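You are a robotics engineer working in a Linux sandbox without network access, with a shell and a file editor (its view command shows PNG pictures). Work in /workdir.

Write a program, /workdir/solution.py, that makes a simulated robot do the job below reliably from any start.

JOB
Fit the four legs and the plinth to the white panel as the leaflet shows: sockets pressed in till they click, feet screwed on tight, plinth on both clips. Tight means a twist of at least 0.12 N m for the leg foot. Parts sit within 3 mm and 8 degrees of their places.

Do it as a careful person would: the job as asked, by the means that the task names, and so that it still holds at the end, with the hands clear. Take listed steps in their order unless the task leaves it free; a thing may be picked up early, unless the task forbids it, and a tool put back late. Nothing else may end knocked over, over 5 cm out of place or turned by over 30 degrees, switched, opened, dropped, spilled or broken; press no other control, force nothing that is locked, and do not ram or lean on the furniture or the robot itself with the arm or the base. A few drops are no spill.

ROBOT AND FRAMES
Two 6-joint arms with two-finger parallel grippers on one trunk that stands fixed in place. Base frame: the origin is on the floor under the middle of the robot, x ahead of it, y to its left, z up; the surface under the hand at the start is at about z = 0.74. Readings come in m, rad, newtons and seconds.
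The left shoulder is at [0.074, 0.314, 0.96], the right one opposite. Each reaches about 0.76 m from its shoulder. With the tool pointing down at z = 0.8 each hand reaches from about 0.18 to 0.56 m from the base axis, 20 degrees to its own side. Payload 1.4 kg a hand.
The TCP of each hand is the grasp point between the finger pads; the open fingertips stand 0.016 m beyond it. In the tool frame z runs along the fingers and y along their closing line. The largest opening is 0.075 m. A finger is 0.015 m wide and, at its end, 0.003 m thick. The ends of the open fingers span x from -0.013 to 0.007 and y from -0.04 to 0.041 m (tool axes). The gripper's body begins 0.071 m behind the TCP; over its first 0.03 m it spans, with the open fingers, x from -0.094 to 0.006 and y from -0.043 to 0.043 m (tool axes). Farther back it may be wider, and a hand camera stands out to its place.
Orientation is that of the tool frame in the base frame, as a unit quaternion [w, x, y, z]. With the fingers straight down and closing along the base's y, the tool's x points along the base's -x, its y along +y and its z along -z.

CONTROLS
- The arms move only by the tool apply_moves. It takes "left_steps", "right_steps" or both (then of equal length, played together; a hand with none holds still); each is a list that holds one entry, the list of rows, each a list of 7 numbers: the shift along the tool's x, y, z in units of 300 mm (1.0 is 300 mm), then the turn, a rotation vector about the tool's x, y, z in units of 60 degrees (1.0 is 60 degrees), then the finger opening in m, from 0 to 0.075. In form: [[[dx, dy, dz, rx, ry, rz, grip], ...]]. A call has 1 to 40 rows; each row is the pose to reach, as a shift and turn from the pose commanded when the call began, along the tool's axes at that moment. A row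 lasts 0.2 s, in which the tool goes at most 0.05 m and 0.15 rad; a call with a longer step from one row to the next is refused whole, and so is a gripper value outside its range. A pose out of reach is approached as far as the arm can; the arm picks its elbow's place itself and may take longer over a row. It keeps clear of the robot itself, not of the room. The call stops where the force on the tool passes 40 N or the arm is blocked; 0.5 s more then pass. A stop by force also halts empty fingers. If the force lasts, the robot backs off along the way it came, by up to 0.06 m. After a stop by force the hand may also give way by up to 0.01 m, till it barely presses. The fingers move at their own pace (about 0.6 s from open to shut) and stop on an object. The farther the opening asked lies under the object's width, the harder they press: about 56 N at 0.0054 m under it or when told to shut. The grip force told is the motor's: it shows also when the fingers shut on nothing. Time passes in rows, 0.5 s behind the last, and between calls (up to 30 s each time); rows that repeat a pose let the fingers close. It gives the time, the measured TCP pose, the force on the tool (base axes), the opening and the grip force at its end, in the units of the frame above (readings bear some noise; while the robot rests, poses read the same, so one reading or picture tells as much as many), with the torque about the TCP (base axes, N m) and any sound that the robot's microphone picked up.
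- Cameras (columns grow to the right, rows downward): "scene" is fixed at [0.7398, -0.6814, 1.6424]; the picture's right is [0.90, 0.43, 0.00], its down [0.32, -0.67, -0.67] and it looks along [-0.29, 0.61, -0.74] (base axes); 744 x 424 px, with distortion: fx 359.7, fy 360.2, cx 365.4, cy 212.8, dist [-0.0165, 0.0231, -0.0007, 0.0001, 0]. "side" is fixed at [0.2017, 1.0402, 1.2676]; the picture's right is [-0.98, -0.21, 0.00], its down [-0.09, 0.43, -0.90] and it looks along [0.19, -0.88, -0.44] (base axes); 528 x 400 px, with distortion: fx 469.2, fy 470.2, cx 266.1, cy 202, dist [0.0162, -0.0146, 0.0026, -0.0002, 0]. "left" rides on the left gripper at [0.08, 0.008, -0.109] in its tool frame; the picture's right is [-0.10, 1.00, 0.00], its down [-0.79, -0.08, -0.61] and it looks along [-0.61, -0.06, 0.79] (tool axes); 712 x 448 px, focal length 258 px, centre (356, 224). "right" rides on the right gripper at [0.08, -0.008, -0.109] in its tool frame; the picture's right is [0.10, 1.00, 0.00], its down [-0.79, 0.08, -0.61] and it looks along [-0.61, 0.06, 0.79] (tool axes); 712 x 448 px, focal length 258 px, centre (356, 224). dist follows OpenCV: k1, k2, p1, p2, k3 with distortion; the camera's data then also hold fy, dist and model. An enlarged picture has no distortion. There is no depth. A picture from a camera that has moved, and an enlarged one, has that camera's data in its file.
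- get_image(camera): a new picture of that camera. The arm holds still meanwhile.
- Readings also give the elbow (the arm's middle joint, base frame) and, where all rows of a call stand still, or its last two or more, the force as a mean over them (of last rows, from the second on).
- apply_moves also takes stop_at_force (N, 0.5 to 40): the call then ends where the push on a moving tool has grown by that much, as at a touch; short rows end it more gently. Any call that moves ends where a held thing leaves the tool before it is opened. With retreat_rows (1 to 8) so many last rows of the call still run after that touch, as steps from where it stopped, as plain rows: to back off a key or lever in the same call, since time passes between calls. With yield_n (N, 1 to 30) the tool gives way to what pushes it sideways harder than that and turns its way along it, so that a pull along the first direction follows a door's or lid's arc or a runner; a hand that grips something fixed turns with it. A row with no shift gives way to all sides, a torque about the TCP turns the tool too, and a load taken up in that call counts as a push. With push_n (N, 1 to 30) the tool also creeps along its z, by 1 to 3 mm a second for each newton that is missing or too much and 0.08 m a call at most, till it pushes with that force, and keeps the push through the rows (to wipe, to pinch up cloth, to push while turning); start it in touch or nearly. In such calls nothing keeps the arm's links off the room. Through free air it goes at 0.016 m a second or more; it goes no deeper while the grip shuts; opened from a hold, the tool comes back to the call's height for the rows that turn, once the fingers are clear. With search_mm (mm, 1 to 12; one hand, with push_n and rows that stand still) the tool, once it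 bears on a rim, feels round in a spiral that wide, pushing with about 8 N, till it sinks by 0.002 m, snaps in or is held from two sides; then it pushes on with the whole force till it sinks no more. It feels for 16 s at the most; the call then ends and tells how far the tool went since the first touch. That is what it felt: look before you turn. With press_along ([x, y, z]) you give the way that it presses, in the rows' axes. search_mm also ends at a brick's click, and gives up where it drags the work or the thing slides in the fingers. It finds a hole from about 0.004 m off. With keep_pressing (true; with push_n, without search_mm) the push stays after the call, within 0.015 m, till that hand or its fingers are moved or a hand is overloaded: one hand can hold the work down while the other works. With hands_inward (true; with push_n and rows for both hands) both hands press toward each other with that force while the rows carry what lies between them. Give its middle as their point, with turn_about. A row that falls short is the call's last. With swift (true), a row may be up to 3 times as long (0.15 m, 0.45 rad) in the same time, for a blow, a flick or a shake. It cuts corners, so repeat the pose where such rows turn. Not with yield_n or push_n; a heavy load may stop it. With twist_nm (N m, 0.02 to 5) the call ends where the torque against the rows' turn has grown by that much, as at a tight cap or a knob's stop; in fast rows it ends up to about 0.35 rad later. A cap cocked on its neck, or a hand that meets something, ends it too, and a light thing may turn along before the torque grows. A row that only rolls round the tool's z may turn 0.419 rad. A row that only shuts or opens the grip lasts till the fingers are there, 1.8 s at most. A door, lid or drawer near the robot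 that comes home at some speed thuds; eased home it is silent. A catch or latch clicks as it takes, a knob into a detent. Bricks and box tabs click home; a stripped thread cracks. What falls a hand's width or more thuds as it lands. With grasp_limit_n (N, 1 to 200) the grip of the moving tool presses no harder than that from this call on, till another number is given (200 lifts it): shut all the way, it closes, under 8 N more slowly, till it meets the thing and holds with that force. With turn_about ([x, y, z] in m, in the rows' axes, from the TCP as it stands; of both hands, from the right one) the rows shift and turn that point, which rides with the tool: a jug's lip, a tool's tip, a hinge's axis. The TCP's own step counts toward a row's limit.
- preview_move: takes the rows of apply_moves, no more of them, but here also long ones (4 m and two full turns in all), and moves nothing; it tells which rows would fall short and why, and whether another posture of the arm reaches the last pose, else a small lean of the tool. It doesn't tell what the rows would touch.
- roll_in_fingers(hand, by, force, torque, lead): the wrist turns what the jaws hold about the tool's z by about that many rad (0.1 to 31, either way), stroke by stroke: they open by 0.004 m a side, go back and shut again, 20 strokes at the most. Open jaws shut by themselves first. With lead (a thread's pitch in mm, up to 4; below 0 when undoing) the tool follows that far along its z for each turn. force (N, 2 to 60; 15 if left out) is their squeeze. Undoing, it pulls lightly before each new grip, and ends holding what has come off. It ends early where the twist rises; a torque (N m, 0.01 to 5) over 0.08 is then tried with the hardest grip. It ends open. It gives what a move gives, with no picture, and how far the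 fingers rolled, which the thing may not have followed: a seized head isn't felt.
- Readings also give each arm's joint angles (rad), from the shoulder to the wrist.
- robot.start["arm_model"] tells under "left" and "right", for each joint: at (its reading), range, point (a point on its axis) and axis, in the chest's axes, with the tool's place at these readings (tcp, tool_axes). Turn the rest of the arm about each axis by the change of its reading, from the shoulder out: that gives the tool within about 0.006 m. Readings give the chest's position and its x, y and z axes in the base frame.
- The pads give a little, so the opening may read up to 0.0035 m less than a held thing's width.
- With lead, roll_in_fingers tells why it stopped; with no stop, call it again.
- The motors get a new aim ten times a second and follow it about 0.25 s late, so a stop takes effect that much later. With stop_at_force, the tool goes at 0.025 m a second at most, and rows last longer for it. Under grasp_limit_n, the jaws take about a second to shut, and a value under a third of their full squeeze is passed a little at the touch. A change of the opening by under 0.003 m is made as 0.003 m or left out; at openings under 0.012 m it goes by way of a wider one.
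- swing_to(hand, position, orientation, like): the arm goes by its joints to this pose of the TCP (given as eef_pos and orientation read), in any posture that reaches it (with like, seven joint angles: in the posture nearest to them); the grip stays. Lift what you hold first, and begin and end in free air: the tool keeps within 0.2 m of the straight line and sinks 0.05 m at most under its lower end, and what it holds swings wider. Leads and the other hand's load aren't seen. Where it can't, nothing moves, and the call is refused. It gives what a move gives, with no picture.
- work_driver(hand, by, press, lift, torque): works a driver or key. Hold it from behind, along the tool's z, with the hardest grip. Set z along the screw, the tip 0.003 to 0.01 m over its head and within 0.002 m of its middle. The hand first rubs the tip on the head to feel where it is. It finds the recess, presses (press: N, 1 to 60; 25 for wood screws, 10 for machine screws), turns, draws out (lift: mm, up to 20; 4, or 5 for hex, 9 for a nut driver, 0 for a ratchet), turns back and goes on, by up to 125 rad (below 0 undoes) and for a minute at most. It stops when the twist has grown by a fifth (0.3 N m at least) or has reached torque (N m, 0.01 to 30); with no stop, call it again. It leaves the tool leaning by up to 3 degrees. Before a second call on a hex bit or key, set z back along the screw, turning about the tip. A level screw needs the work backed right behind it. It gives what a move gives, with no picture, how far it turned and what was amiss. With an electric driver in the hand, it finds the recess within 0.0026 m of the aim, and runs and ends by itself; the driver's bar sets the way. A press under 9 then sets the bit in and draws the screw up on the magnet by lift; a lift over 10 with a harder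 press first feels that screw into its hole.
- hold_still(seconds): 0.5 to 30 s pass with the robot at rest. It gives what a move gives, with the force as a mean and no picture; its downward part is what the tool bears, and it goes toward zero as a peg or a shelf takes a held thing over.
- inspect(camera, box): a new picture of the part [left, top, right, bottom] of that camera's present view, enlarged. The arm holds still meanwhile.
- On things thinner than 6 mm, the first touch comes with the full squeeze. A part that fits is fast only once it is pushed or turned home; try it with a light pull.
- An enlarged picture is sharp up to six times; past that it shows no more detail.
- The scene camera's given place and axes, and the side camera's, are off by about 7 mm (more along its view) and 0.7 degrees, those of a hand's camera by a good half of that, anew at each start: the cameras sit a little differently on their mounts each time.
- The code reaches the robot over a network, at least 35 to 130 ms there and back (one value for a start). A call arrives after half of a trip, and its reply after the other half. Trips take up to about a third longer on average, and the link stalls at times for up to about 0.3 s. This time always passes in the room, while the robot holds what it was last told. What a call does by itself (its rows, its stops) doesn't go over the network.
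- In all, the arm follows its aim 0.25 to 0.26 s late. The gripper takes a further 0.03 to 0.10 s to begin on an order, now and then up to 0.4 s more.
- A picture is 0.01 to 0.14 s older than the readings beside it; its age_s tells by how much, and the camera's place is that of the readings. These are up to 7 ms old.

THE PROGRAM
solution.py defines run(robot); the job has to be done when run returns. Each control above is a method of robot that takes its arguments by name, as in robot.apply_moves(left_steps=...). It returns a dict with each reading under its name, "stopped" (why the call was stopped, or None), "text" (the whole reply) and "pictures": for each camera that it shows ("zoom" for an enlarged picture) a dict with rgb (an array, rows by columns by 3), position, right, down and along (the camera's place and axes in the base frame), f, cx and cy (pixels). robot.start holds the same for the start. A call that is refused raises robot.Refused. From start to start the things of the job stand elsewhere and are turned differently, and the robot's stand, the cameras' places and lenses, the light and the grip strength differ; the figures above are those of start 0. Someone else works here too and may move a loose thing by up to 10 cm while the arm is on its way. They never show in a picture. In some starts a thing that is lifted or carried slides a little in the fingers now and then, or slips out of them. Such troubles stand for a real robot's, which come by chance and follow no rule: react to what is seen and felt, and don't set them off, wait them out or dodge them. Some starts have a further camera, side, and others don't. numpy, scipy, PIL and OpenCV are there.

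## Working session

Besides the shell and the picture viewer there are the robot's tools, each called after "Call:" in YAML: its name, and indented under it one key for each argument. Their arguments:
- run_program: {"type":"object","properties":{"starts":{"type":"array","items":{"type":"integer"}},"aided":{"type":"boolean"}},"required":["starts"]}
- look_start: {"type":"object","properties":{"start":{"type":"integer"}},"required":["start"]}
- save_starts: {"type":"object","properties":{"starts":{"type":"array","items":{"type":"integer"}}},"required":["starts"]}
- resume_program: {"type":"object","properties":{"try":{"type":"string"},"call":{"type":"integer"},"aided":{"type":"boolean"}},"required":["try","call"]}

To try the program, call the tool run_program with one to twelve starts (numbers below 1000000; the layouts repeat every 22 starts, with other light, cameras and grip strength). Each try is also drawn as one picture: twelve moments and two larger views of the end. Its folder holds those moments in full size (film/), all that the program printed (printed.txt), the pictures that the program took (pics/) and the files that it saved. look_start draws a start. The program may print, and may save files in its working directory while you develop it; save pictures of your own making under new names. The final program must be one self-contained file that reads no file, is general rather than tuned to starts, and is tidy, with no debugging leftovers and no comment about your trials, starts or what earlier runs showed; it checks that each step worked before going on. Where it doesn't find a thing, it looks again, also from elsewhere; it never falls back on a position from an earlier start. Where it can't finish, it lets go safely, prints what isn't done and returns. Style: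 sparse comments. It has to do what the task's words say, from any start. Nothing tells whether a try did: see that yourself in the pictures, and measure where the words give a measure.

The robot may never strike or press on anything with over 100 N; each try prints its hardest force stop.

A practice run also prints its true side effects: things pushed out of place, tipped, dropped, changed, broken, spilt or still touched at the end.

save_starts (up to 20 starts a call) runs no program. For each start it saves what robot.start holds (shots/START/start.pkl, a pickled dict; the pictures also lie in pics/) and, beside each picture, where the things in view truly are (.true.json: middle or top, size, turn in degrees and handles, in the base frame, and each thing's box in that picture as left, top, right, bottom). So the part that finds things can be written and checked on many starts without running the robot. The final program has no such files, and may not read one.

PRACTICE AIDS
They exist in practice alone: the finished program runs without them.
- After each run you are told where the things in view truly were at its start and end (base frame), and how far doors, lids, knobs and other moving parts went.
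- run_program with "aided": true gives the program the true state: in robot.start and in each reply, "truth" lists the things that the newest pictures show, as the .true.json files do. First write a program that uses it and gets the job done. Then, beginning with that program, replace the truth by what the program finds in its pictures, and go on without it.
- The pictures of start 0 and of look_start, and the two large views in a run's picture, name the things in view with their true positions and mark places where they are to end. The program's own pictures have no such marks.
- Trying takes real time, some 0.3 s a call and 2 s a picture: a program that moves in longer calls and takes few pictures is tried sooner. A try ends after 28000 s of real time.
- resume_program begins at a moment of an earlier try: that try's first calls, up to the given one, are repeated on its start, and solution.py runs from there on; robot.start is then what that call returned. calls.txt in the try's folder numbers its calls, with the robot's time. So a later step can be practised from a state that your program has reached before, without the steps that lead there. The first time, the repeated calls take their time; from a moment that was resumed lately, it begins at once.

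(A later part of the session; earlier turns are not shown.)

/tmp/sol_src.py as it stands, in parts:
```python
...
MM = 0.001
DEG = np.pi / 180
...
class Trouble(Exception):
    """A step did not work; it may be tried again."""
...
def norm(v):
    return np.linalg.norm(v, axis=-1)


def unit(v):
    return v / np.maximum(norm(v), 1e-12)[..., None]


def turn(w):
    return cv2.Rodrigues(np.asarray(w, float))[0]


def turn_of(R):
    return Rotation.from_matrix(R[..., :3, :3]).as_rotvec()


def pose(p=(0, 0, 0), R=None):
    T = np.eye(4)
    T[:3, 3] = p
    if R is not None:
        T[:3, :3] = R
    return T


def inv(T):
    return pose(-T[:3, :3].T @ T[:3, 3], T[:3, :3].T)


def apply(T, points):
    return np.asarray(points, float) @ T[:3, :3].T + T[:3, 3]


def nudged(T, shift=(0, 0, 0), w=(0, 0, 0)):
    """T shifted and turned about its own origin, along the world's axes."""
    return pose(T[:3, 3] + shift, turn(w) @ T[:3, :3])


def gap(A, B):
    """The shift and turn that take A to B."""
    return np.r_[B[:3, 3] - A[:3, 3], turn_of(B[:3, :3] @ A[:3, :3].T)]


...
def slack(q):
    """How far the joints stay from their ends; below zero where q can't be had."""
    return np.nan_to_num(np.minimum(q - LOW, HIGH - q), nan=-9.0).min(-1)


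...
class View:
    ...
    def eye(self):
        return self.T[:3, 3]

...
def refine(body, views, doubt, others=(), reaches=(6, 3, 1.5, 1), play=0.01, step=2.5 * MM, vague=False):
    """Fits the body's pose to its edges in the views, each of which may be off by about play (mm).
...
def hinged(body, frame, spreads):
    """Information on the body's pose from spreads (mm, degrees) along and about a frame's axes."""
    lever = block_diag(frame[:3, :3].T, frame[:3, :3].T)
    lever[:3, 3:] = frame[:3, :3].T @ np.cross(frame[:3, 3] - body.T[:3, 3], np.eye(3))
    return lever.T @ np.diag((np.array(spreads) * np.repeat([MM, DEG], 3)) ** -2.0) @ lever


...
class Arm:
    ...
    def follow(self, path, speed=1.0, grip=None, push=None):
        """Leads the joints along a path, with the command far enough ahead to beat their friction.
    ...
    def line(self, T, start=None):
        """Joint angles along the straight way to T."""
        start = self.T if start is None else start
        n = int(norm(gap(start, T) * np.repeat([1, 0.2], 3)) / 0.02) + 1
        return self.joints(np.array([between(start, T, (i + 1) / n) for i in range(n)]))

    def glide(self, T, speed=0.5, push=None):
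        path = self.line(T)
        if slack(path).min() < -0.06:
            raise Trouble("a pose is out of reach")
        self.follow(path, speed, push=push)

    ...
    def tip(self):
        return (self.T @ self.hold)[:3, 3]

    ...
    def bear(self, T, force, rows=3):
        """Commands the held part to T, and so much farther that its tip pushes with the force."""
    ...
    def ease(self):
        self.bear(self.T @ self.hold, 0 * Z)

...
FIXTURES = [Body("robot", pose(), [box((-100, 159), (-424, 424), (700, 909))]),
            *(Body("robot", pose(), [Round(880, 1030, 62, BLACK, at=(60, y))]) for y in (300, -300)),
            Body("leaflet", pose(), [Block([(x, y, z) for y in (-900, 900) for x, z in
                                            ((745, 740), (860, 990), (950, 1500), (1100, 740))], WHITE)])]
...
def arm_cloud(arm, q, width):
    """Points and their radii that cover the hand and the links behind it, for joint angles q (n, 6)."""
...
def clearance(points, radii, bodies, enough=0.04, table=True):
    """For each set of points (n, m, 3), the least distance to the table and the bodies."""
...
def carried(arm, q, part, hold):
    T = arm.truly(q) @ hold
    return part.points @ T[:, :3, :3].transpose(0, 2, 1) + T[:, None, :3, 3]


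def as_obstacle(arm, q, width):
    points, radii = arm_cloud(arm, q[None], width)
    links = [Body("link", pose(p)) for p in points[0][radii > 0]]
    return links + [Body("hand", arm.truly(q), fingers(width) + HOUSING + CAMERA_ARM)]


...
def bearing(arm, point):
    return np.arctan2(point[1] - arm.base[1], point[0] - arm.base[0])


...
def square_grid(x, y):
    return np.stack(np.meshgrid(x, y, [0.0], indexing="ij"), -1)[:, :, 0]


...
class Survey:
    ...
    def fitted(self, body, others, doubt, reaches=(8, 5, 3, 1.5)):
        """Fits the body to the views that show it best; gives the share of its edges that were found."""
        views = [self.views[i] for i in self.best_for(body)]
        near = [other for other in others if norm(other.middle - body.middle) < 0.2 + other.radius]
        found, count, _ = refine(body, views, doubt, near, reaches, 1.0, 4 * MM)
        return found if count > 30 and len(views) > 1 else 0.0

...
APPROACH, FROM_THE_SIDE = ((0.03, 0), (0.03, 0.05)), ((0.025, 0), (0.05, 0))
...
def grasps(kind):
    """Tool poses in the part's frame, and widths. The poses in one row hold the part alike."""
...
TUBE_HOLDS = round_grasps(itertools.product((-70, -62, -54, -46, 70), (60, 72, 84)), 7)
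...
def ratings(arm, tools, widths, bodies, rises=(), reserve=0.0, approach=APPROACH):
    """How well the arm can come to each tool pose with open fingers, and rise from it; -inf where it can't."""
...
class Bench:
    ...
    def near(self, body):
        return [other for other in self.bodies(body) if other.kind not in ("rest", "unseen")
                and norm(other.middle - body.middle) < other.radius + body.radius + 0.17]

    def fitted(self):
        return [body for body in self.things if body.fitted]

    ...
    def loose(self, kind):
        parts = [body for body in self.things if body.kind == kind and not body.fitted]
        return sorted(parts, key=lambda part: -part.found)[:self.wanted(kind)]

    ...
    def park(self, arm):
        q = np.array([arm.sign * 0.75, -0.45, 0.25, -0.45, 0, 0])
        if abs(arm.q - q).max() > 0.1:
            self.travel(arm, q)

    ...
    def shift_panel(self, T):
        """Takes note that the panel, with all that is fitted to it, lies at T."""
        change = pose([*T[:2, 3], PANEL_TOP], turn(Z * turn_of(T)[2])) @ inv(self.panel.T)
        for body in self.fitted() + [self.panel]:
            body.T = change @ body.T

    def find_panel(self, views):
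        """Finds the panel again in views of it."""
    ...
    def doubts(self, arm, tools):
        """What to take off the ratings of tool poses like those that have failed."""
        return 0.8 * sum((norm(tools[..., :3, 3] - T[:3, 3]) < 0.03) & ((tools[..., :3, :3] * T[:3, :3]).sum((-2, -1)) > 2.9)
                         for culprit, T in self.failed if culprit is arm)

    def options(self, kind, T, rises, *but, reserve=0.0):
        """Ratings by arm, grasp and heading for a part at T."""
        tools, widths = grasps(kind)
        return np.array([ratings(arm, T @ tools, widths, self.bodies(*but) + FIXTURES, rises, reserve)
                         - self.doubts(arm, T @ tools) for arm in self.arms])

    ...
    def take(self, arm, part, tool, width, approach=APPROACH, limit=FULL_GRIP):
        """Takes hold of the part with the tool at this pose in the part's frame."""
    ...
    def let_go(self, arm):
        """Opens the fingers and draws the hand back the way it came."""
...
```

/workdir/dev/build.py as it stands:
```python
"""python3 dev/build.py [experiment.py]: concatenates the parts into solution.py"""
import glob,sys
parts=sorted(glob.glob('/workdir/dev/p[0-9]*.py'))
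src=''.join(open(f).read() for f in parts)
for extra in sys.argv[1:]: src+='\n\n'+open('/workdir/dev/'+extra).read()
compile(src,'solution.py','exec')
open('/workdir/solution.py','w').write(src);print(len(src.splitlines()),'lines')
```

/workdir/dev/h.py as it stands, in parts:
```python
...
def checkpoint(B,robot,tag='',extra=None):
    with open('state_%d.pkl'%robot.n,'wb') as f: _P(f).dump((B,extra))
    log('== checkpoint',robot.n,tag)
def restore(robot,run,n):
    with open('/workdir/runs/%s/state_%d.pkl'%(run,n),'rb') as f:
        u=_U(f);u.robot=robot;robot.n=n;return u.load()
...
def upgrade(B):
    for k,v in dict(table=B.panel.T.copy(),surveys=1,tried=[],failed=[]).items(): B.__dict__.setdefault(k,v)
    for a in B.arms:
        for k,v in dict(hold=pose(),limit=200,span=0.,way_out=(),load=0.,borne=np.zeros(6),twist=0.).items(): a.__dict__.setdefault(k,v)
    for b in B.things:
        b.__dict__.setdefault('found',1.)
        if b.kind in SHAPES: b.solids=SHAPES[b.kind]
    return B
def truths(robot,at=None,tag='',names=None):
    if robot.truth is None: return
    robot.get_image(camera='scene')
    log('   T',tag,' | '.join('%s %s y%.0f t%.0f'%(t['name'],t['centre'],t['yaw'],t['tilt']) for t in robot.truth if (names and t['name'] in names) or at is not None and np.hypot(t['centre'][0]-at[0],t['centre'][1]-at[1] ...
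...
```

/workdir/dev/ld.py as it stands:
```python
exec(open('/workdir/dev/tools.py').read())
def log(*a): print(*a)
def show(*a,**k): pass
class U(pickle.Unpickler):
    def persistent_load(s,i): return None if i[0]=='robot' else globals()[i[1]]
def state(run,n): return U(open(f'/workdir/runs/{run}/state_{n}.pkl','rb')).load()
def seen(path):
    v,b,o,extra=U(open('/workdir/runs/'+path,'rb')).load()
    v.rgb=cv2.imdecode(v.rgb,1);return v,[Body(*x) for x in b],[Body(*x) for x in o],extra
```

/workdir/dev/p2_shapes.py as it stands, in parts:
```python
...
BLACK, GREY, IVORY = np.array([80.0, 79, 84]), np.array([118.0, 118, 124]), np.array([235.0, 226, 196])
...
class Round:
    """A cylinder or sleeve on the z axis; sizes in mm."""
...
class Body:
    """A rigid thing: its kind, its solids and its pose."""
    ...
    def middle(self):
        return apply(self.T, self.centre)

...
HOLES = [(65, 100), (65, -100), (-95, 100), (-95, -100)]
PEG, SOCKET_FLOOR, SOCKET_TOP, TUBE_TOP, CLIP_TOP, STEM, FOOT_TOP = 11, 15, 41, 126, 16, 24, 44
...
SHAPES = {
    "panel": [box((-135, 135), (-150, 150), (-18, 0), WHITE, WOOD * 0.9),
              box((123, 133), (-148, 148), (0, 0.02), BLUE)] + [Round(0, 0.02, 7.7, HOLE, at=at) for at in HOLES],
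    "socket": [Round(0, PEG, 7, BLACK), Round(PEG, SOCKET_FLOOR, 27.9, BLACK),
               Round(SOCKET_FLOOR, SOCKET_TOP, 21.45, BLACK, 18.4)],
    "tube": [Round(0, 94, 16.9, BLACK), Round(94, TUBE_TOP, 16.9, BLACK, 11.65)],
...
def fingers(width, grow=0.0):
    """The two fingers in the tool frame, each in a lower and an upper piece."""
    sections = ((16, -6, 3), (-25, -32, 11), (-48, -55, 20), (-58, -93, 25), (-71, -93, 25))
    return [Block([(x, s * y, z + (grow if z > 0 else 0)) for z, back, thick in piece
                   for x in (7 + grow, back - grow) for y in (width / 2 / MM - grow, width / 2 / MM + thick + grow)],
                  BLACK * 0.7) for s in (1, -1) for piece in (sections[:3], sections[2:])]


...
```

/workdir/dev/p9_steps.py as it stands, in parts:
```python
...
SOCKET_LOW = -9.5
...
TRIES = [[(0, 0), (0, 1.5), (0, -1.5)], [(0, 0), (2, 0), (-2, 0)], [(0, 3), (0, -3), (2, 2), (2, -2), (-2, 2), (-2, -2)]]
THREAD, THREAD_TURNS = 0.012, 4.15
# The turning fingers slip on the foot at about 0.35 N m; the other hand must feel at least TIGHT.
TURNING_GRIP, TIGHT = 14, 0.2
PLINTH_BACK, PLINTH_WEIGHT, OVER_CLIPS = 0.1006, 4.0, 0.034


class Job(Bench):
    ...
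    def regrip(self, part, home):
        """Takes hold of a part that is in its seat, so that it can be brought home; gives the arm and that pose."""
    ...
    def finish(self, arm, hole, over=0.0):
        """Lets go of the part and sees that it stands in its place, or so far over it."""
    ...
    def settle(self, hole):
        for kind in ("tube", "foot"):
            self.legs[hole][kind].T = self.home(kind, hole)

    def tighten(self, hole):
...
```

View /workdir/runs/039_start3/film.png

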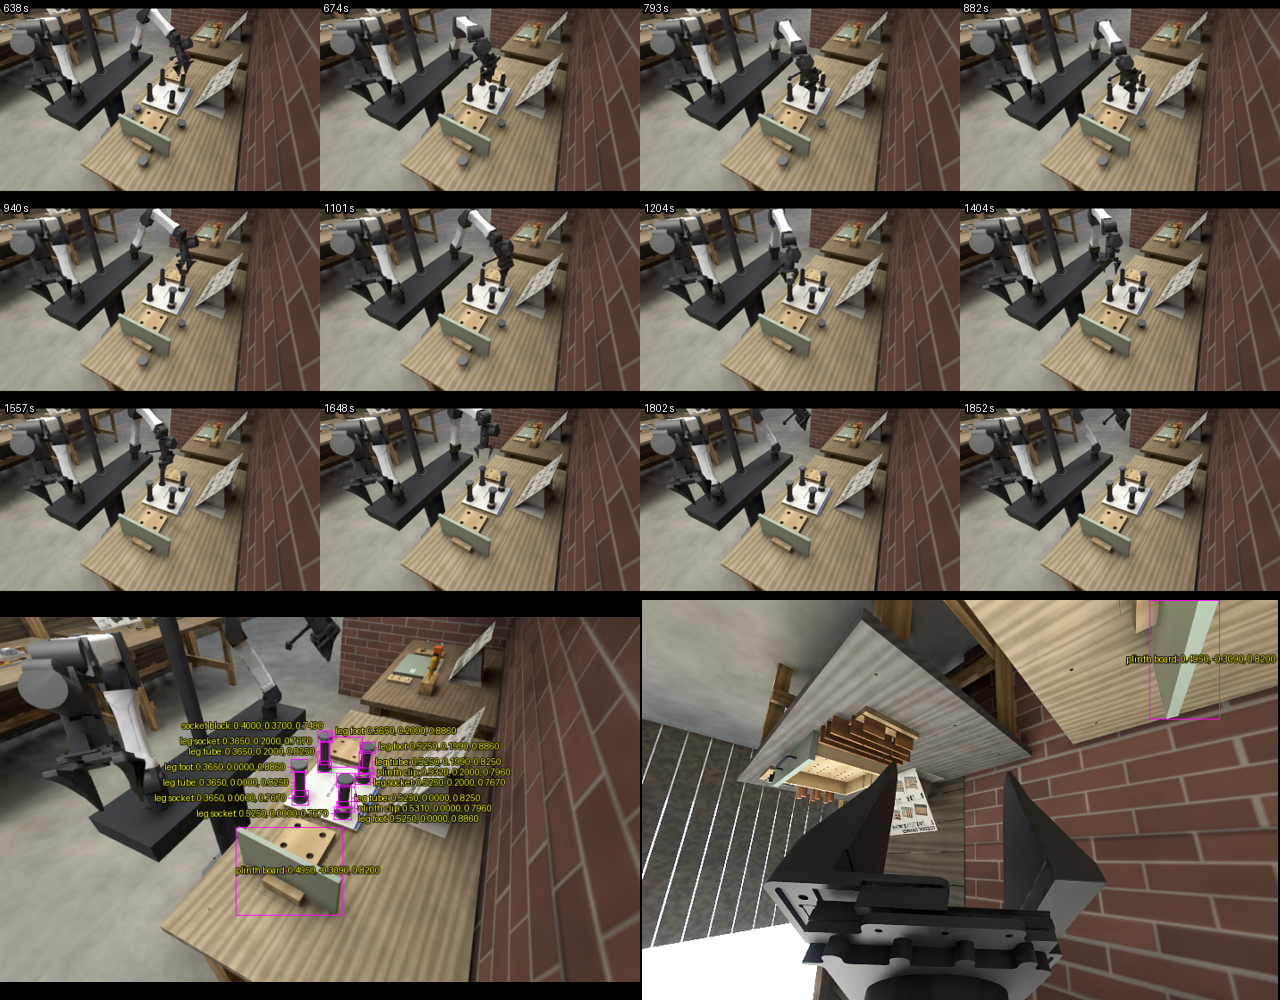

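```bash
cd /workdir/dev
python3 - <<'E'
s=open('p9_steps.py').read()
s=s.replace("THREAD, THREAD_TURNS = 0.012, 4.15","THREAD, THREAD_TURNS = 0.012, 4.0")
s=s.replace("PLINTH_BACK, PLINTH_WEIGHT, OVER_CLIPS = 0.1006, 4.0, 0.034\n",'''PLINTH_BACK, PLINTH_WEIGHT = 0.1006, 4.0
# Heights of the plinth over the panel: where its rails meet the clips, and where it is brought up to them.
ON_CLIPS, OVER_CLIPS, STAND_OFF = 0.025, 0.034, 0.018
PLINTH_STANDS = [(-75, 35, 0.3), (-25, 35, 0.3)]
''')
s+='''
    # The plinth.

    def plinth_ways(self, panel):
        """Ratings by arm and grasp for bringing the plinth onto its clips, with the panel at this pose."""
        tools, widths = grasps("plinth")
        change, home = panel @ inv(self.panel.T), self.home("plinth")
        bodies = FIXTURES + [Body(part.kind, change @ part.T) for part in self.fitted() if part.kind != "plinth"]
        poses = np.array([change @ home @ T @ tools for T in (pose(), pose([STAND_OFF, 0, OVER_CLIPS]))])
        return np.array([np.min([ratings(arm, T, widths, bodies, (), 0.2, FROM_THE_SIDE) for T in poses], 0)
                         for arm in self.arms])[..., 0]

    def drawn(self, hole, pull):
        """Where the panel slides to when the leg in this hole is drawn so far."""
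        T = self.panel.T
        for _ in range(8):
            lever = T[:3, :3] @ np.r_[hole, 0] * MM
            w = np.cross(lever, pull / 8) / (0.11 ** 2 + lever @ lever)
            T = nudged(T, pull / 8 - np.cross(w, lever), w)
        return T

    def plan_draw(self, start):
        """The hand, leg, grasp and pull that bring the plinth's place into better reach; None if there is no gain."""
        def worth(T):
            return (self.plinth_ways(T) + np.minimum(start, 0)).max()

        best, plan = worth(self.panel.T) + 0.3, None
        around = [body for body in self.things if not body.fitted and body is not self.panel] + FIXTURES
        for hole, pull in itertools.product(HOLES[2:], square_grid(np.arange(-7, 2), np.arange(-4, 6)).reshape(-1, 3) * 0.01):
            T, tube = self.drawn(hole, pull), self.legs[hole]["tube"]
            moved = gap(self.table, T)
            if norm(moved[:3]) > 0.041 or norm(moved[3:]) > 18 * DEG:
                continue
            value = worth(T) - 3 * norm(pull)
            if value > best and clearance(apply(T, self.panel.points)[None], 0.0, around, table=False)[0] > 0.01:
                for arm in self.arms:
                    first = ratings(arm, tube.T @ TUBE_HOLDS, 0.034, self.bodies(tube) + FIXTURES, (), 0.2, FROM_THE_SIDE)
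                    last = ratings(arm, pose(pull) @ tube.T @ TUBE_HOLDS, 0.034, around, (), 0.2, FROM_THE_SIDE)
                    rating = np.minimum(first, last) - self.doubts(arm, tube.T @ TUBE_HOLDS) - 20 * TUBE_HOLDS[..., 2, 3]
                    if value + 0.1 * min(rating.max(), 0) > best:
                        best = value + 0.1 * min(rating.max(), 0)
                        plan = arm, hole, TUBE_HOLDS[np.unravel_index(rating.argmax(), rating.shape)], pull
        log("draw", "%.2f -> %.2f" % (worth(self.panel.T), best), plan and (plan[0].side, plan[1], plan[3], gap(self.table, self.drawn(plan[1], plan[3]))))
        return plan

    def draw_panel(self, arm, hole, tool, pull):
        """Slides the panel a little by one of its legs."""
        self.park(self.other(arm))
        self.take(arm, self.legs[hole]["tube"], tool, 0.034, FROM_THE_SIDE)
        start, T = arm.tip, arm.T @ arm.hold
        for force in (3, 5, 7, 9, 11):
            arm.glide(nudged(T, pull), 0.2, force * unit(pull) - 2 * Z)
            log("  drawn", force, (arm.tip - start) * 1e3, arm.force)
            if (arm.tip - start - pull) @ unit(pull) > -0.005:
                break
        self.shift_panel(self.drawn(hole, arm.tip - start))
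        self.legs[hole]["tube"].T = self.home("tube", hole)
        arm.ease()
        self.let_go(arm)
        views = [self.view(arm, self.panel.T[:3, 3], aside, 18, 0.4) for aside in (-35, 0, 35)]
        self.find_panel([view for view in views if view])
        self.settle(hole)

    def measure(self, arm, part, stands, spreads):
        """Fits the part to views from the hand, each of which is first set right by the panel and its sockets."""
        other, views = self.other(arm), []
        sockets = [self.legs[hole]["socket"] for hole in HOLES]
        frame = Body("panel", self.panel.T, SHAPES["panel"][:2] + [
            Round(SOCKET_LOW + low, SOCKET_LOW + high, radius, BLACK, at=hole) for hole in HOLES
            for low, high, radius in ((PEG, SOCKET_FLOOR, 27.9), (SOCKET_FLOOR, SOCKET_TOP, 21.45))])
        others = [body for body in self.near(self.panel) if body not in sockets + [part]]
        nearby = [socket for socket in sockets if part.distance(socket.middle) < 0.06]
        for heading, tilt, distance in stands:
            aside = heading + (turn_of(self.panel.T)[2] - bearing(arm, part.middle)) / DEG
            view = self.view(arm, part.middle, aside, tilt, distance, part, *nearby)
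            if view is None:
                continue
            view.hidden += as_obstacle(other, other.q, other.width) + [part]
            frame.T = self.panel.T
            found, count, _ = refine(frame, [view], [4, 4, 3, 0.5, 0.5, 0.7], others, (8, 5, 3, 1.5, 1))
            log("  anchor %.2f" % found, count, (gap(self.panel.T, frame.T) * 1e3).round(1))
            view.hidden.pop()
            if found > 0.4 and count > 25:
                view.T = self.panel.T @ inv(frame.T) @ view.T
                views.append(view)
        seen = Body(part.kind, part.T)
        others += sockets + [self.panel]
        reaches = (14, 10, 7, 5, 3, 1.5, 1)[3 * (part.kind == "clip"):]
        found, count, _ = refine(seen, views, hinged(seen, seen.T, spreads), others, reaches, 0.2)
        log("measure", part.kind, "%.2f" % found, count, (gap(part.T, seen.T) * 1e3).round(1))
        for view in views: show(view, [seen, frame.__class__("panel", self.panel.T, frame.solids)], [body for body in others if body not in sockets + [self.panel]], "measure")
        if found < 0.4 or count < 25:
            raise Trouble(f"the {part.kind} is not to be seen")
        part.T = seen.T
        return gap(np.eye(4), inv(self.home(part.kind, self.hole_of(part))) @ part.T)

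    def hole_of(self, part):
        return next((hole for hole, leg in self.legs.items() if part in leg.values()), None)

    def align_clip(self, hole):
        """Turns the clip till its tab points at the plinth's place."""
        clip, looker = self.legs[hole]["clip"], self.arms[hole[1] < 0]
        for _ in range(3):
            self.park(self.other(looker))
            clip.T = pose(self.home("clip", hole)[:3, 3], turn(Z * turn_of(clip.T)[2]))
            off = self.measure(looker, clip, [(-looker.sign * heading, 20, 0.24) for heading in (55, 80)], [1, 1, 1, 1, 1, 15])
            log("clip off", off[:3] * 1e3, off[3:] / DEG)
            if abs(off[5]) < 2.7 * DEG:
                return
            arm, home = self.regrip(clip, self.home("clip", hole))
            arm.glide(nudged(home, 0.002 * Z) @ inv(arm.hold), 0.2)
            self.finish(arm, hole)
        if abs(off[5]) > 6 * DEG:
            raise Trouble("the clip doesn't point at the plinth's place")

    def carry(self, arm, goal):
        """Carries the plinth upright to the goal, by way of a place beside it if the straight way is too close."""
        start, bodies, best = arm.T @ arm.hold, self.around(arm), (-np.inf,)
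        for out, aside in itertools.product((0, 0.02, 0.04), (0, -0.05, -0.1, -0.15)):
            via = goal @ pose([out, -aside * arm.sign, 0.006]) @ inv(arm.hold)
            path = np.vstack([arm.line(via), arm.line(goal @ inv(arm.hold), via)])
            if slack(path).min() > 0:
                room = min(clearance(carried(arm, path, arm.held, arm.hold), 0.0, bodies).min(),
                           clearance(*arm_cloud(arm, path, arm.width), bodies).min())
                best = max(best, (min(room, 0.015) - 0.01 * (out - aside), path), key=lambda way: way[0])
        log("carry", best[0])
        if best[0] < 0.002:
            raise Trouble("the plinth finds no free way")
        arm.follow(best[1], 0.35)

    def sight_plinth(self, arm):
        """Measures with the other hand's camera how the plinth hangs in the fingers."""
        arm.held.T = arm.T @ arm.hold
        off = self.measure(self.other(arm), arm.held, PLINTH_STANDS, [6, 6, 5, 3, 2, 2])
        arm.hold = inv(arm.T) @ arm.held.T
        log("plinth off", off[:3] * 1e3, off[3:] / DEG)
        truths(arm.robot, names=("plinth board", "plinth clip", "end unit floor"))
        return off

    def take_plinth(self):
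        plinth, (tools, widths) = self.loose("plinth")[0], grasps("plinth")
        start = self.options("plinth", plinth.T, (0.055,), plinth)[..., 0]
        for _ in range(3):
            plan = self.plan_draw(start)
            if plan is None:
                break
            self.draw_panel(*plan)
        checkpoint(self, self.arms[0].robot, "drawn")
        end = self.plinth_ways(self.panel.T)
        rating = np.minimum(start, end) + 0.1 * (start + end)
        if not np.isfinite(rating.max()):
            raise Trouble("the plinth can't be brought to its place")
        side, k = np.unravel_index(rating.argmax(), rating.shape)
        arm = self.arms[side]
        log("plinth grasp", arm.side, k, start[side], end[side])
        self.park(self.other(arm))
        self.take(arm, plinth, tools[k, 0], widths[k])
        arm.load = PLINTH_WEIGHT
        T = nudged(arm.T, 0.055 * Z)
        arm.glide(T, 0.15)
        log("lifted", gap(T, arm.T) * 1e3, arm.force)
        return arm
'''
open('p9_steps.py','w').write(s)
E
cat > x30.py <<'E'
exec(open('ld.py').read())
B,_=state('039_start3',1033)
plinth=B.loose('plinth')[0]
start=B.options("plinth", plinth.T, (0.055,), plinth)[..., 0];print(start)
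t=time.time();plan=B.plan_draw(start);print(time.time()-t)
arm,hole,tool,pull=plan;print(tool)
B.shift_panel(B.drawn(hole,pull));print(B.plinth_ways(B.panel.T));print(B.plan_draw(start))
for hole in HOLES[:2]:
    clip=B.legs[hole]['clip'];r=B.options('clip',B.home('clip',hole),(),clip).max(2);tools,w=grasps('clip')
    print(hole,[(s,round(np.arccos(-tools[k,0,2,2])/DEG),round(np.arctan2(-tools[k,0,0,1],tools[k,0,1,1])/DEG),round(float(r[s,k]),1)) for s,k in zip(*np.isfinite(r).nonzero())])
E
python3 x30.py
```

```text
[[  -inf   -inf   -inf   -inf   -inf   -inf   -inf   -inf   -inf   -inf   -inf   -inf   -inf   -inf]
 [  -inf 3.0702 2.8338 2.7049 2.6128 2.4833 2.3361   -inf   -inf   -inf   -inf   -inf   -inf   -inf]]
draw -inf -> 0.64 ('left', (-95, -100), array([-0.04,  0.02,  0.  ]), array([-0.0232,  0.0011,  0.    ,  0.    ,  0.    , -0.1837]))
1.0345416069030762
[[-0.3473 -0.866  -0.3597  0.0018]
 [-0.6016  0.5    -0.623   0.0032]
 [ 0.7193  0.     -0.6947  0.0903]
 [ 0.      0.      0.      1.    ]]
[[  -inf   -inf   -inf   -inf   -inf   -inf   -inf   -inf   -inf   -inf   -inf   -inf   -inf   -inf]
 [  -inf   -inf   -inf   -inf   -inf 0.7774   -inf   -inf   -inf   -inf   -inf   -inf   -inf   -inf]]
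draw 0.78 -> 2.20 ('right', (-95, -100), array([-0.02,  0.  ,  0.  ]), array([-0.0392, -0.0046,  0.    ,  0.    ,  0.    , -0.2339]))
(<__main__.Arm object at 0x7f6b9d0f8550>, (-95, -100), array([[-0.4465,  0.766 , -0.4624,  0.0023],
       [ 0.5321,  0.6428,  0.551 , -0.0028],
       [ 0.7193,  0.    , -0.6947,  0.0663],
       [ 0.    ,  0.    ,  0.    ,  1.    ]]), array([-0.02,  0.  ,  0.  ]))
(65, 100) [(np.int64(0), 25, -120, 0.9)]
(65, -100) [(np.int64(0), 25, -135, 1.2), (np.int64(0), 25, 90, 0.9), (np.int64(0), 46, -135, 1.4), (np.int64(1), 25, 150, 0.9), (np.int64(1), 46, 150, 0.5)]
```

```bash
cd /workdir/dev; cat > x30.py <<'E'
exec(open('ld.py').read())
B,_=state('039_start3',1033)
B.things=[b for b in B.things]
plinth=B.loose('plinth')[0]
around = [body for body in B.things if not body.fitted and body is not B.panel] + FIXTURES
print([(b.kind,b.middle.round(3)) for b in around])
hole=(-95,-100);tube=B.legs[hole]['tube']
for pull in ([-.04,.02,0],[-.05,.02,0],[-.06,.02,0],[-.06,.03,0],[-.07,.03,0],[-.05,.03,0]):
    pull=np.array(pull);T=B.drawn(hole,pull);m=gap(B.table,T)
    print(pull,'%.3f %.1f'%(norm(m[:3]),norm(m[3:])/DEG),'worth %.2f'%B.plinth_ways(T).max(),'clear',[(b.kind,round(float(clearance(apply(T, B.panel.points)[None], 0.0, [b], table=False)[0]),3)) for b in around if clearance(apply(T, B.panel.points)[None], 0.0, [b], table=False)[0]<0.04])
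    for arm in B.arms:
        first = ratings(arm, tube.T @ TUBE_HOLDS, 0.034, B.bodies(tube) + FIXTURES, (), 0.2, FROM_THE_SIDE)
        last = ratings(arm, pose(pull) @ tube.T @ TUBE_HOLDS, 0.034, around, (), 0.2, FROM_THE_SIDE)
        print('   ',arm.side,'%.2f %.2f %.2f'%(first.max(),last.max(),np.minimum(first,last).max()))
E
python3 x30.py
```

```text
[('plinth', array([ 0.496, -0.307,  0.82 ])), ('rest', array([ 0.495, -0.31 ,  0.757])), ('high block', array([ 0.466, -0.168,  0.752])), ('block', array([0.402, 0.368, 0.749])), ('robot', array([0.03 , 0.   , 0.804])), ('robot', array([0.06 , 0.3  , 0.955])), ('robot', array([ 0.06 , -0.3  ,  0.955])), ('leaflet', array([0.923, 0.   , 1.12 ]))]
[-0.04  0.02  0.  ] 0.023 10.5 worth 0.78 clear [('high block', 0.021), ('block', 0.016)]
    left 1.96 1.95 1.95
    right 1.98 2.00 1.95
[-0.05  0.02  0.  ] 0.031 12.1 worth 0.79 clear [('high block', 0.015), ('block', 0.016)]
    left 1.96 2.00 1.95
    right 1.98 2.00 1.95
[-0.06  0.02  0.  ] 0.039 13.7 worth 2.26 clear [('high block', 0.009), ('block', 0.017)]
    left 1.96 1.99 1.94
    right 1.98 1.99 1.95
[-0.06  0.03  0.  ] 0.036 15.5 worth 2.28 clear [('high block', 0.013), ('block', 0.007)]
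    left 1.96 2.00 1.95
    right 1.98 1.99 1.94
[-0.07  0.03  0.  ] 0.044 17.0 worth 2.41 clear [('high block', 0.008), ('block', 0.008)]
    left 1.96 2.00 1.95
    right 1.98 1.98 1.94
[-0.05  0.03  0.  ] 0.029 14.0 worth 2.15 clear [('high block', 0.018), ('block', 0.007)]
    left 1.96 2.01 1.95
    right 1.98 1.99 1.95
```

```bash
cd /workdir/dev; python3 - <<'E'
s=open('p9_steps.py').read()
a=s.index("        def worth(T):");b=s.index('        log("draw"')
s=s[:a]+'''        around = [body for body in self.things if not body.fitted and body is not self.panel] + FIXTURES

        def worth(T):
            room = clearance(apply(T, self.panel.points)[None], 0.0, around, 0.012, False)[0]
            return (self.plinth_ways(T) + np.minimum(start, 0)).max() + 30 * room - 9 * (room < 0.002)

        best, plan = worth(self.panel.T) + 0.3, None
        pulls = square_grid(np.arange(-70, 11, 10), np.arange(-40, 46, 5)).reshape(-1, 3) * MM
        for hole, pull in itertools.product(HOLES[2:], pulls):
            T, tube = self.drawn(hole, pull), self.legs[hole]["tube"]
            moved = gap(self.table, T)
            value = worth(T) - 3 * norm(pull) if norm(moved[:3]) < 0.041 and norm(moved[3:]) < 18 * DEG else -np.inf
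            if value > best:
                tools, bodies = tube.T @ TUBE_HOLDS, self.bodies(tube) + FIXTURES
                rating = np.array([np.minimum(ratings(arm, tools, 0.034, bodies, (), 0.2, FROM_THE_SIDE),
                                              ratings(arm, pose(pull) @ tools, 0.034, around, (), 0.2, FROM_THE_SIDE))
                                   - self.doubts(arm, tools) - 20 * TUBE_HOLDS[..., 2, 3] for arm in self.arms])
                if np.isfinite(rating.max()):
                    side, *at = np.unravel_index(rating.argmax(), rating.shape)
                    best, plan = value, (self.arms[side], hole, TUBE_HOLDS[tuple(at)], pull)
'''+s[b:]
s+='''
    def slide_on(self, arm):
        """Lowers the plinth with its back against the clips, and shifts it to and fro till the rails take them."""
        home = self.home("plinth")
        against = -2 * home[:3, 0]
        arm.glide(home @ pose(OVER_CLIPS * Z) @ inv(arm.hold), 0.1, against)
        log("  against", (apply(inv(home), arm.tip) * 1e3).round(1), arm.force)
        for aside in (0, 2, -2, 4, -4, 6, -6):
            arm.bear(home @ pose([0, aside * MM, ON_CLIPS - 0.007]), against - 1.5 * Z)
            log("  onto", aside, (apply(inv(home), arm.tip) * 1e3).round(1), arm.force)
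            if arm.tip[2] < home[2, 3] + ON_CLIPS - 0.006:
                return True
        return False

    def fit_plinth(self):
        arm = self.take_plinth()
        home = self.home("plinth")
        hover = home @ pose([STAND_OFF, 0, OVER_CLIPS])
        self.carry(arm, hover)
        log("carried", gap(hover, arm.T @ arm.hold) * 1e3, arm.force)
        checkpoint(self, arm.robot, "carried")
        self.sight_plinth(arm)
        arm.glide(hover @ inv(arm.hold), 0.15)
        log("hover", gap(hover, arm.T @ arm.hold) * 1e3, arm.force)
        self.sight_plinth(arm)
        checkpoint(self, arm.robot, "hover")
        self.slide_on(arm)
        self.sight_plinth(arm)
        arm.glide(home @ pose(0.003 * Z) @ inv(arm.hold), 0.1)
        self.sight_plinth(arm)
        checkpoint(self, arm.robot, "hanging")
'''
open('p9_steps.py','w').write(s)
E
cat > x30.py <<'E'
exec(open('ld.py').read())
B,_=state('039_start3',1033)
plinth=B.loose('plinth')[0]
start=B.options("plinth", plinth.T, (0.055,), plinth)[..., 0]
t=time.time();plan=B.plan_draw(start);print(time.time()-t)
arm,hole,tool,pull=plan;print(tool)
B.shift_panel(B.drawn(hole,pull));print(B.plinth_ways(B.panel.T)[1]);print(B.plan_draw(start))
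E
python3 x30.py
cat > e10.py <<'E'
def run2(robot):
    B=upgrade(restore(robot,'037_start3',466)[0])
    for hole in HOLES[:2]:
        log('##### align',hole);B.align_clip(hole);truths(robot,B.home('clip',hole)[:3,3])
    B.fit_plinth()
E
cd ..; python3 dev/build.py h.py e10.py
```

```text
draw -inf -> 2.41 ('right', (-95, -100), array([-0.06 ,  0.025,  0.   ]), array([-0.0375, -0.0019,  0.    ,  0.    ,  0.    , -0.2545]))
1.4187383651733398
[[-0.3473  0.866  -0.3597  0.0018]
 [ 0.6016  0.5     0.623  -0.0032]
 [ 0.7193  0.     -0.6947  0.0663]
 [ 0.      0.      0.      1.    ]]
[  -inf   -inf   -inf   -inf 2.2669 0.82     -inf   -inf   -inf   -inf   -inf   -inf   -inf   -inf]
draw 2.60 -> 2.90 None
None
2096 lines
```

Call:
resume_program:
  try: "037_start3"
  call: 466
  aided: true

```text
start 3: the program ran to its end; ended at 694 s after 36 calls; force stops 0; side effects: lg tube2 is still touched; picture: runs/040_start3/film.png
truly, at the start (base frame, m): leg tube middle [0.367, 0.498, 0.803], turned 76.0 degrees; leg tube middle [0.538, 0.553, 0.803], turned -91.0 degrees; leg tube middle [0.558, 0.332, 0.803], turned 159.0 degrees; leg tube middle [0.435, 0.505, 0.803], turned -42.0 degrees; plinth clip middle [0.622, 0.422, 0.748], turned 1.0 degrees; plinth clip middle [0.537, 0.405, 0.748], turned -128.0 degrees; plinth board middle [0.495, -0.309, 0.82], turned 175.0 degrees; leg socket middle [0.293, 0.571, 0.76], turned 16.0 degrees; leg socket middle [0.299, 0.324, 0.761], turned 38.0 degrees; leg socket middle [0.444, 0.414, 0.767], turned -90.0 degrees; leg socket middle [0.3, 0.408, 0.761], turned 172.0 degrees; leg foot middle [0.338, -0.126, 0.762], turned -115.0 degrees; leg foot middle [0.547, -0.414, 0.762], turned -106.0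 degrees; leg foot middle [0.337, -0.213, 0.762], turned -71.0 degrees; leg foot middle [0.636, -0.115, 0.762], turned -154.0 degrees; end unit floor middle [0.46, 0.1, 0.749], turned -90.0 degrees
truly, at the end (base frame, m): leg tube middle [0.525, 0.199, 0.825], turned 35.0 degrees; leg tube middle [0.366, 0.199, 0.825], turned -142.0 degrees; leg tube middle [0.364, 0.0, 0.825], turned 119.0 degrees; leg tube middle [0.526, -0.001, 0.825], turned -98.0 degrees; plinth clip middle [0.532, 0.199, 0.796], turned -90.0 degrees; plinth clip middle [0.533, 0.0, 0.796], turned -89.0 degrees; plinth board middle [0.495, -0.309, 0.82], turned 175.0 degrees; leg socket middle [0.525, -0.001, 0.768], turned -65.0 degrees; leg socket middle [0.365, 0.0, 0.768], turned -63.0 degrees; leg socket middle [0.525, 0.199, 0.768], turned -119.0 degrees; leg socket middle [0.365, 0.2, 0.767], turned 151.0 degrees; leg foot middle [0.338, -0.126, 0.762], turned -115.0 degrees; leg foot middle [0.547, -0.414, 0.762], turned -106.0 degrees; leg foot middle [0.337, -0.213, 0.762], turned -71.0 degrees; leg foot middle [0.636, -0.115, 0.762], turned -154.0 degrees; end unit floor middle [0.46, 0.099, 0.749], turned -90.0 degrees
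ile "solution.py", line 1887, in draw_panel
    arm.glide(nudged(T, pull), 0.2, force * unit(pull) - 2 * Z)
    ~~~~~~~~~^^^^^^^^^^^^^^^^^^^^^^^^^^^^^^^^^^^^^^^^^^^^^^^^^^
  File "solution.py", line 717, in glide
    raise Trouble("a pose is out of reach")
<run_path>.Trouble: a pose is out of reach
```

```bash
cd /workdir/runs/040_start3; grep -v '^trim\|^hold' log.txt | cut -c1-230 | head -100; ls *.jpg
```

```text
##### align (65, 100)
  anchor 0.75 164 [ 1.8  0.7 -0.2  0.5 -7.8 -2.6]
  anchor 0.83 188 [ 2.6 -0.3 -0.4  2.7 -4.3 -0.6]
measure clip 0.81 196 [ 0.2 -0.2 -0.5 -5.  14.  11.6]
clip off [ 0.2223 -0.2285 -0.5235] [-0.2926  0.7974  0.1879]
   T  leg tube [0.525, 0.199, 0.825] y35 t0 | plinth clip [0.532, 0.199, 0.796] y-90 t0 | leg socket [0.525, 0.199, 0.768] y-119 t0
##### align (65, -100)
  anchor 0.79 169 [ 2.2 -0.5 -0.6  2.  -8.7  7.6]
  anchor 0.89 216 [ 2.9 -0.9 -0.5 -1.8 -2.3  1.5]
measure clip 0.80 177 [ 0.3  0.1 -0.4  1.9 15.5 27.3]
clip off [ 0.2954  0.0648 -0.4098] [0.1143 0.8876 2.9203]
relook clip 0.71 76 [ 2.6 -0.7 -0.5 -1.8 -5.4  1.8]
grasp miss [ 1.7  1.2  0.9  1.7 -3.3  0.1] width 0.0407 0.042
relook clip 0.61 68 [ 4.7  0.   0.1  0.7  3.6 13.6]
  anchor 0.73 157 [ 2.2 -1.4 -0.8  1.2 -6.6  5.2]
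  anchor 0.86 206 [ 3.  -0.8 -0.1  1.3 -1.7  2. ]
measure clip 0.76 171 [ 0.9  0.5 -0.3  4.2 18.4 -2.4]
clip off [ 0.9157  0.4589 -0.2781] [0.2449 1.0542 0.6419]
   T  leg tube [0.526, -0.001, 0.825] y-98 t0 | plinth clip [0.533, 0.0, 0.796] y-89 t0 | leg socket [0.525, -0.001, 0.768] y-65 t0
draw -inf -> 2.41 ('left', (-95, -100), array([-0.06 ,  0.025,  0.   ]), array([-0.0375, -0.0019,  0.    ,  0.    ,  0.    , -0.2545]))
relook tube 0.59 104 [ 1.   0.5 -0.4 -4.5 -5.6 -0.2]
grasp miss [ 0.7  0.8 -0.2  4.8 -0.3 -2.5] width 0.0326 0.034
Traceback (most recent call last):
  File "solution.py", line 2073, in run
    try: run2(Logged(robot))
         ~~~~^^^^^^^^^^^^^^^
  File "solution.py", line 2096, in run2
    B.fit_plinth()
    ~~~~~~~~~~~~^^
  File "solution.py", line 2013, in fit_plinth
    arm = self.take_plinth()
  File "solution.py", line 1982, in take_plinth
    self.draw_panel(*plan)
    ~~~~~~~~~~~~~~~^^^^^^^
  File "solution.py", line 1887, in draw_panel
    arm.glide(nudged(T, pull), 0.2, force * unit(pull) - 2 * Z)
    ~~~~~~~~~^^^^^^^^^^^^^^^^^^^^^^^^^^^^^^^^^^^^^^^^^^^^^^^^^^
  File "solution.py", line 717, in glide
    raise Trouble("a pose is out of reach")
<run_path>.Trouble: a pose is out of reach

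v001_measure.jpg
v002_measure.jpg
v003_measure.jpg
v004_measure.jpg
v005_relook.jpg
v006_relook.jpg
v007_measure.jpg
v008_measure.jpg
v009_relook.jpg
```

```bash
cd /workdir/dev; sed -i 's/        start, T = arm.tip, arm.T @ arm.hold/        start, T = arm.tip, arm.T/' p9_steps.py
cat > e10.py <<'E'
def run2(robot):
    B=upgrade(restore(robot,'037_start3',466)[0])
    B.fit_plinth()
E
cd ..; python3 dev/build.py h.py e10.py
```

```text
2094 lines
```

Call:
resume_program:
  try: "037_start3"
  call: 466
  aided: true

```text
start 3: the program ran to its end; ended at 671 s after 19 calls; force stops 0; side effects: none; picture: runs/041_start3/film.png
truly, at the start (base frame, m): leg tube middle [0.367, 0.498, 0.803], turned 76.0 degrees; leg tube middle [0.538, 0.553, 0.803], turned -91.0 degrees; leg tube middle [0.558, 0.332, 0.803], turned 159.0 degrees; leg tube middle [0.435, 0.505, 0.803], turned -42.0 degrees; plinth clip middle [0.622, 0.422, 0.748], turned 1.0 degrees; plinth clip middle [0.537, 0.405, 0.748], turned -128.0 degrees; plinth board middle [0.495, -0.309, 0.82], turned 175.0 degrees; leg socket middle [0.293, 0.571, 0.76], turned 16.0 degrees; leg socket middle [0.299, 0.324, 0.761], turned 38.0 degrees; leg socket middle [0.444, 0.414, 0.767], turned -90.0 degrees; leg socket middle [0.3, 0.408, 0.761], turned 172.0 degrees; leg foot middle [0.338, -0.126, 0.762], turned -115.0 degrees; leg foot middle [0.547, -0.414, 0.762], turned -106.0 degrees; leg foot middle [0.337, -0.213, 0.762], turned -71.0 degrees; leg foot middle [0.636, -0.115, 0.762], turned -154.0 degrees; end unit floor middle [0.46, 0.1, 0.749], turned -90.0 degrees
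truly, at the end (base frame, m): leg tube middle [0.488, 0.196, 0.825], turned 24.0 degrees; leg tube middle [0.331, 0.226, 0.825], turned -153.0 degrees; leg tube middle [0.292, 0.03, 0.825], turned 119.0 degrees; leg tube middle [0.45, 0.0, 0.825], turned -107.0 degrees; plinth clip middle [0.494, 0.194, 0.796], turned -101.0 degrees; plinth clip middle [0.457, -0.001, 0.796], turned -98.0 degrees; plinth board middle [0.495, -0.309, 0.82], turned 175.0 degrees; leg socket middle [0.449, 0.0, 0.768], turned -76.0 degrees; leg socket middle [0.292, 0.03, 0.768], turned -74.0 degrees; leg socket middle [0.488, 0.196, 0.768], turned -130.0 degrees; leg socket middle [0.331, 0.227, 0.767], turned 140.0 degrees; leg foot middle [0.338, -0.126, 0.762], turned -115.0 degrees; leg foot middle [0.547, -0.414, 0.762], turned -106.0 degrees; leg foot middle [0.337, -0.213, 0.762], turned -71.0 degrees; leg foot middle [0.636, -0.115, 0.762], turned -154.0 degrees; end unit floor middle [0.405, 0.11, 0.749], turned -101.0 degrees
, in take_plinth
    self.draw_panel(*plan)
    ~~~~~~~~~~~~~~~^^^^^^^
  File "solution.py", line 1897, in draw_panel
    self.settle(hole)
    ~~~~~~~~~~~^^^^^^
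  File "solution.py", line 1807, in settle
    self.legs[hole][kind].T = self.home(kind, hole)
    ~~~~~~~~~~~~~~~^^^^^^
KeyError: 'foot'
```

```bash
cd /workdir/runs/041_start3; grep -v '^trim\|^hold' log.txt | cut -c1-260 | head -100; ls *.jpg
```

```text
draw -inf -> 2.41 ('left', (-95, -100), array([-0.06 ,  0.025,  0.   ]), array([-0.0375, -0.0019,  0.    ,  0.    ,  0.    , -0.2545]))
relook tube 0.59 105 [ 0.2 -0.  -0.2 -3.6 -4.9 -0.1]
grasp miss [ 0.3  0.5 -2.5  4.5  1.5 -3.6] width 0.0329 0.034
  drawn 3 [-52.2694  22.8826   0.4874] [ 6.3 -1.6  0. ]
  drawn 5 [-72.7461  30.4223  -0.3294] [-3.9  0.8  2.6]
panel 0.99 663 [ -6.4  12.6   0.   -0.4   0.6 111.4]
Traceback (most recent call last):
  File "solution.py", line 2073, in run
    try: run2(Logged(robot))
         ~~~~^^^^^^^^^^^^^^^
  File "solution.py", line 2094, in run2
    B.fit_plinth()
    ~~~~~~~~~~~~^^
  File "solution.py", line 2013, in fit_plinth
    arm = self.take_plinth()
  File "solution.py", line 1982, in take_plinth
    self.draw_panel(*plan)
    ~~~~~~~~~~~~~~~^^^^^^^
  File "solution.py", line 1897, in draw_panel
    self.settle(hole)
    ~~~~~~~~~~~^^^^^^
  File "solution.py", line 1807, in settle
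    self.legs[hole][kind].T = self.home(kind, hole)
    ~~~~~~~~~~~~~~~^^^^^^
KeyError: 'foot'

v001_relook.jpg
```

```bash
cd /workdir/dev; python3 - <<'E'
s=open('p9_steps.py').read()
a=s.index("        def worth(T):");b=s.index('        log("draw"')
s=s[:a]+'''        def worth(T):
            moved = gap(self.table, T)
            excess = max(norm(moved[:3]) / 0.041, norm(moved[3:]) / (20 * DEG), 1) - 1
            room = clearance(apply(T, self.panel.points)[None], 0.0, around, 0.012, False)[0]
            reach = (self.plinth_ways(T) + np.minimum(start, 0)).max() if excess < 0.1 else -np.inf
            return reach + 30 * room - 9 * (room < 0.002) - 4 * excess

        best, plan = worth(self.panel.T) + 0.4, None
        pulls = square_grid(np.arange(-70, 21, 10), np.arange(-40, 46, 5)).reshape(-1, 3) * MM
        for hole, pull in itertools.product(HOLES[2:], pulls):
            T, tube = self.drawn(hole, pull), self.legs[hole]["tube"]
            value = worth(T) - 3 * norm(pull)
            if value > best:
                tools, bodies = tube.T @ TUBE_HOLDS, self.bodies(tube) + FIXTURES
                ends = (tools, bodies), (T @ inv(self.panel.T) @ tools, around)
                rating = np.array([np.min([ratings(arm, at, 0.034, near, (), 0.2, FROM_THE_SIDE) for at, near in ends], 0)
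                                   - self.doubts(arm, tools) - 20 * TUBE_HOLDS[..., 2, 3] for arm in self.arms])
                if np.isfinite(rating.max()):
                    side, *at = np.unravel_index(rating.argmax(), rating.shape)
                    best, plan = value, (self.arms[side], hole, TUBE_HOLDS[tuple(at)], pull)
'''+s[b:]
a=s.index("        start, T = arm.tip, arm.T\n");b=s.index('    def measure(')
s=s[:a]+'''        start, goal = arm.tip, self.drawn(hole, pull) @ inv(self.panel.T) @ arm.T
        for force in np.arange(1.5, 10, 0.7):
            arm.glide(goal, 0.2, force * unit(pull) - Z)
            log("  drawn", force, (arm.tip - start) * 1e3, arm.force)
            if (arm.tip - start - pull) @ unit(pull) > -0.005:
                break
        self.shift_panel(self.drawn(hole, (arm.tip - start) * [1, 1, 0]))
        arm.ease()
        self.let_go(arm)
        self.settle(hole)
        views = [self.view(arm, self.panel.T[:3, 3], aside, 18, 0.4) for aside in (-35, 0, 35)]
        self.find_panel([view for view in views if view])

'''+s[b:]
s=s.replace('''        for kind in ("tube", "foot"):
            self.legs[hole][kind].T = self.home(kind, hole)
''','''        for kind in {"tube", "foot"} & set(self.legs[hole]):
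            self.legs[hole][kind].T = self.home(kind, hole)
''')
open('p9_steps.py','w').write(s)
E
cd ..; python3 dev/build.py h.py e10.py
```

```text
2095 lines
```

Call:
resume_program:
  try: "037_start3"
  call: 466
  aided: true

```text
start 3: the program ran to its end; ended at 681 s after 24 calls; force stops 0; side effects: none; picture: runs/042_start3/film.png
truly, at the start (base frame, m): leg tube middle [0.367, 0.498, 0.803], turned 76.0 degrees; leg tube middle [0.538, 0.553, 0.803], turned -91.0 degrees; leg tube middle [0.558, 0.332, 0.803], turned 159.0 degrees; leg tube middle [0.435, 0.505, 0.803], turned -42.0 degrees; plinth clip middle [0.622, 0.422, 0.748], turned 1.0 degrees; plinth clip middle [0.537, 0.405, 0.748], turned -128.0 degrees; plinth board middle [0.495, -0.309, 0.82], turned 175.0 degrees; leg socket middle [0.293, 0.571, 0.76], turned 16.0 degrees; leg socket middle [0.299, 0.324, 0.761], turned 38.0 degrees; leg socket middle [0.444, 0.414, 0.767], turned -90.0 degrees; leg socket middle [0.3, 0.408, 0.761], turned 172.0 degrees; leg foot middle [0.338, -0.126, 0.762], turned -115.0 degrees; leg foot middle [0.547, -0.414, 0.762], turned -106.0 degrees; leg foot middle [0.337, -0.213, 0.762], turned -71.0 degrees; leg foot middle [0.636, -0.115, 0.762], turned -154.0 degrees; end unit floor middle [0.46, 0.1, 0.749], turned -90.0 degrees
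truly, at the end (base frame, m): leg tube middle [0.498, 0.195, 0.825], turned 25.0 degrees; leg tube middle [0.341, 0.223, 0.825], turned -152.0 degrees; leg tube middle [0.304, 0.027, 0.826], turned 105.0 degrees; leg tube middle [0.463, -0.002, 0.825], turned -106.0 degrees; plinth clip middle [0.505, 0.193, 0.796], turned -100.0 degrees; plinth clip middle [0.47, -0.003, 0.796], turned -97.0 degrees; plinth board middle [0.495, -0.309, 0.82], turned 175.0 degrees; leg socket middle [0.463, -0.002, 0.768], turned -75.0 degrees; leg socket middle [0.305, 0.026, 0.768], turned -73.0 degrees; leg socket middle [0.498, 0.195, 0.768], turned -129.0 degrees; leg socket middle [0.341, 0.223, 0.767], turned 141.0 degrees; leg foot middle [0.338, -0.126, 0.762], turned -115.0 degrees; leg foot middle [0.547, -0.414, 0.762], turned -106.0 degrees; leg foot middle [0.337, -0.213, 0.762], turned -71.0 degrees; leg foot middle [0.636, -0.115, 0.762], turned -154.0 degrees; plinth rest middle [0.495, -0.313, 0.757], turned -95.0 degrees
ths[k])
    ~~~~~~~~~^^^^^^^^^^^^^^^^^^^^^^^^^^^^^^^^^^^^^
  File "solution.py", line 1498, in take
    self.relook(arm, part)
    ~~~~~~~~~~~^^^^^^^^^^^
  File "solution.py", line 1402, in relook
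    raise Lost(f"the {part.kind} is not where it was")
<run_path>.Lost: the plinth is not where it was
```

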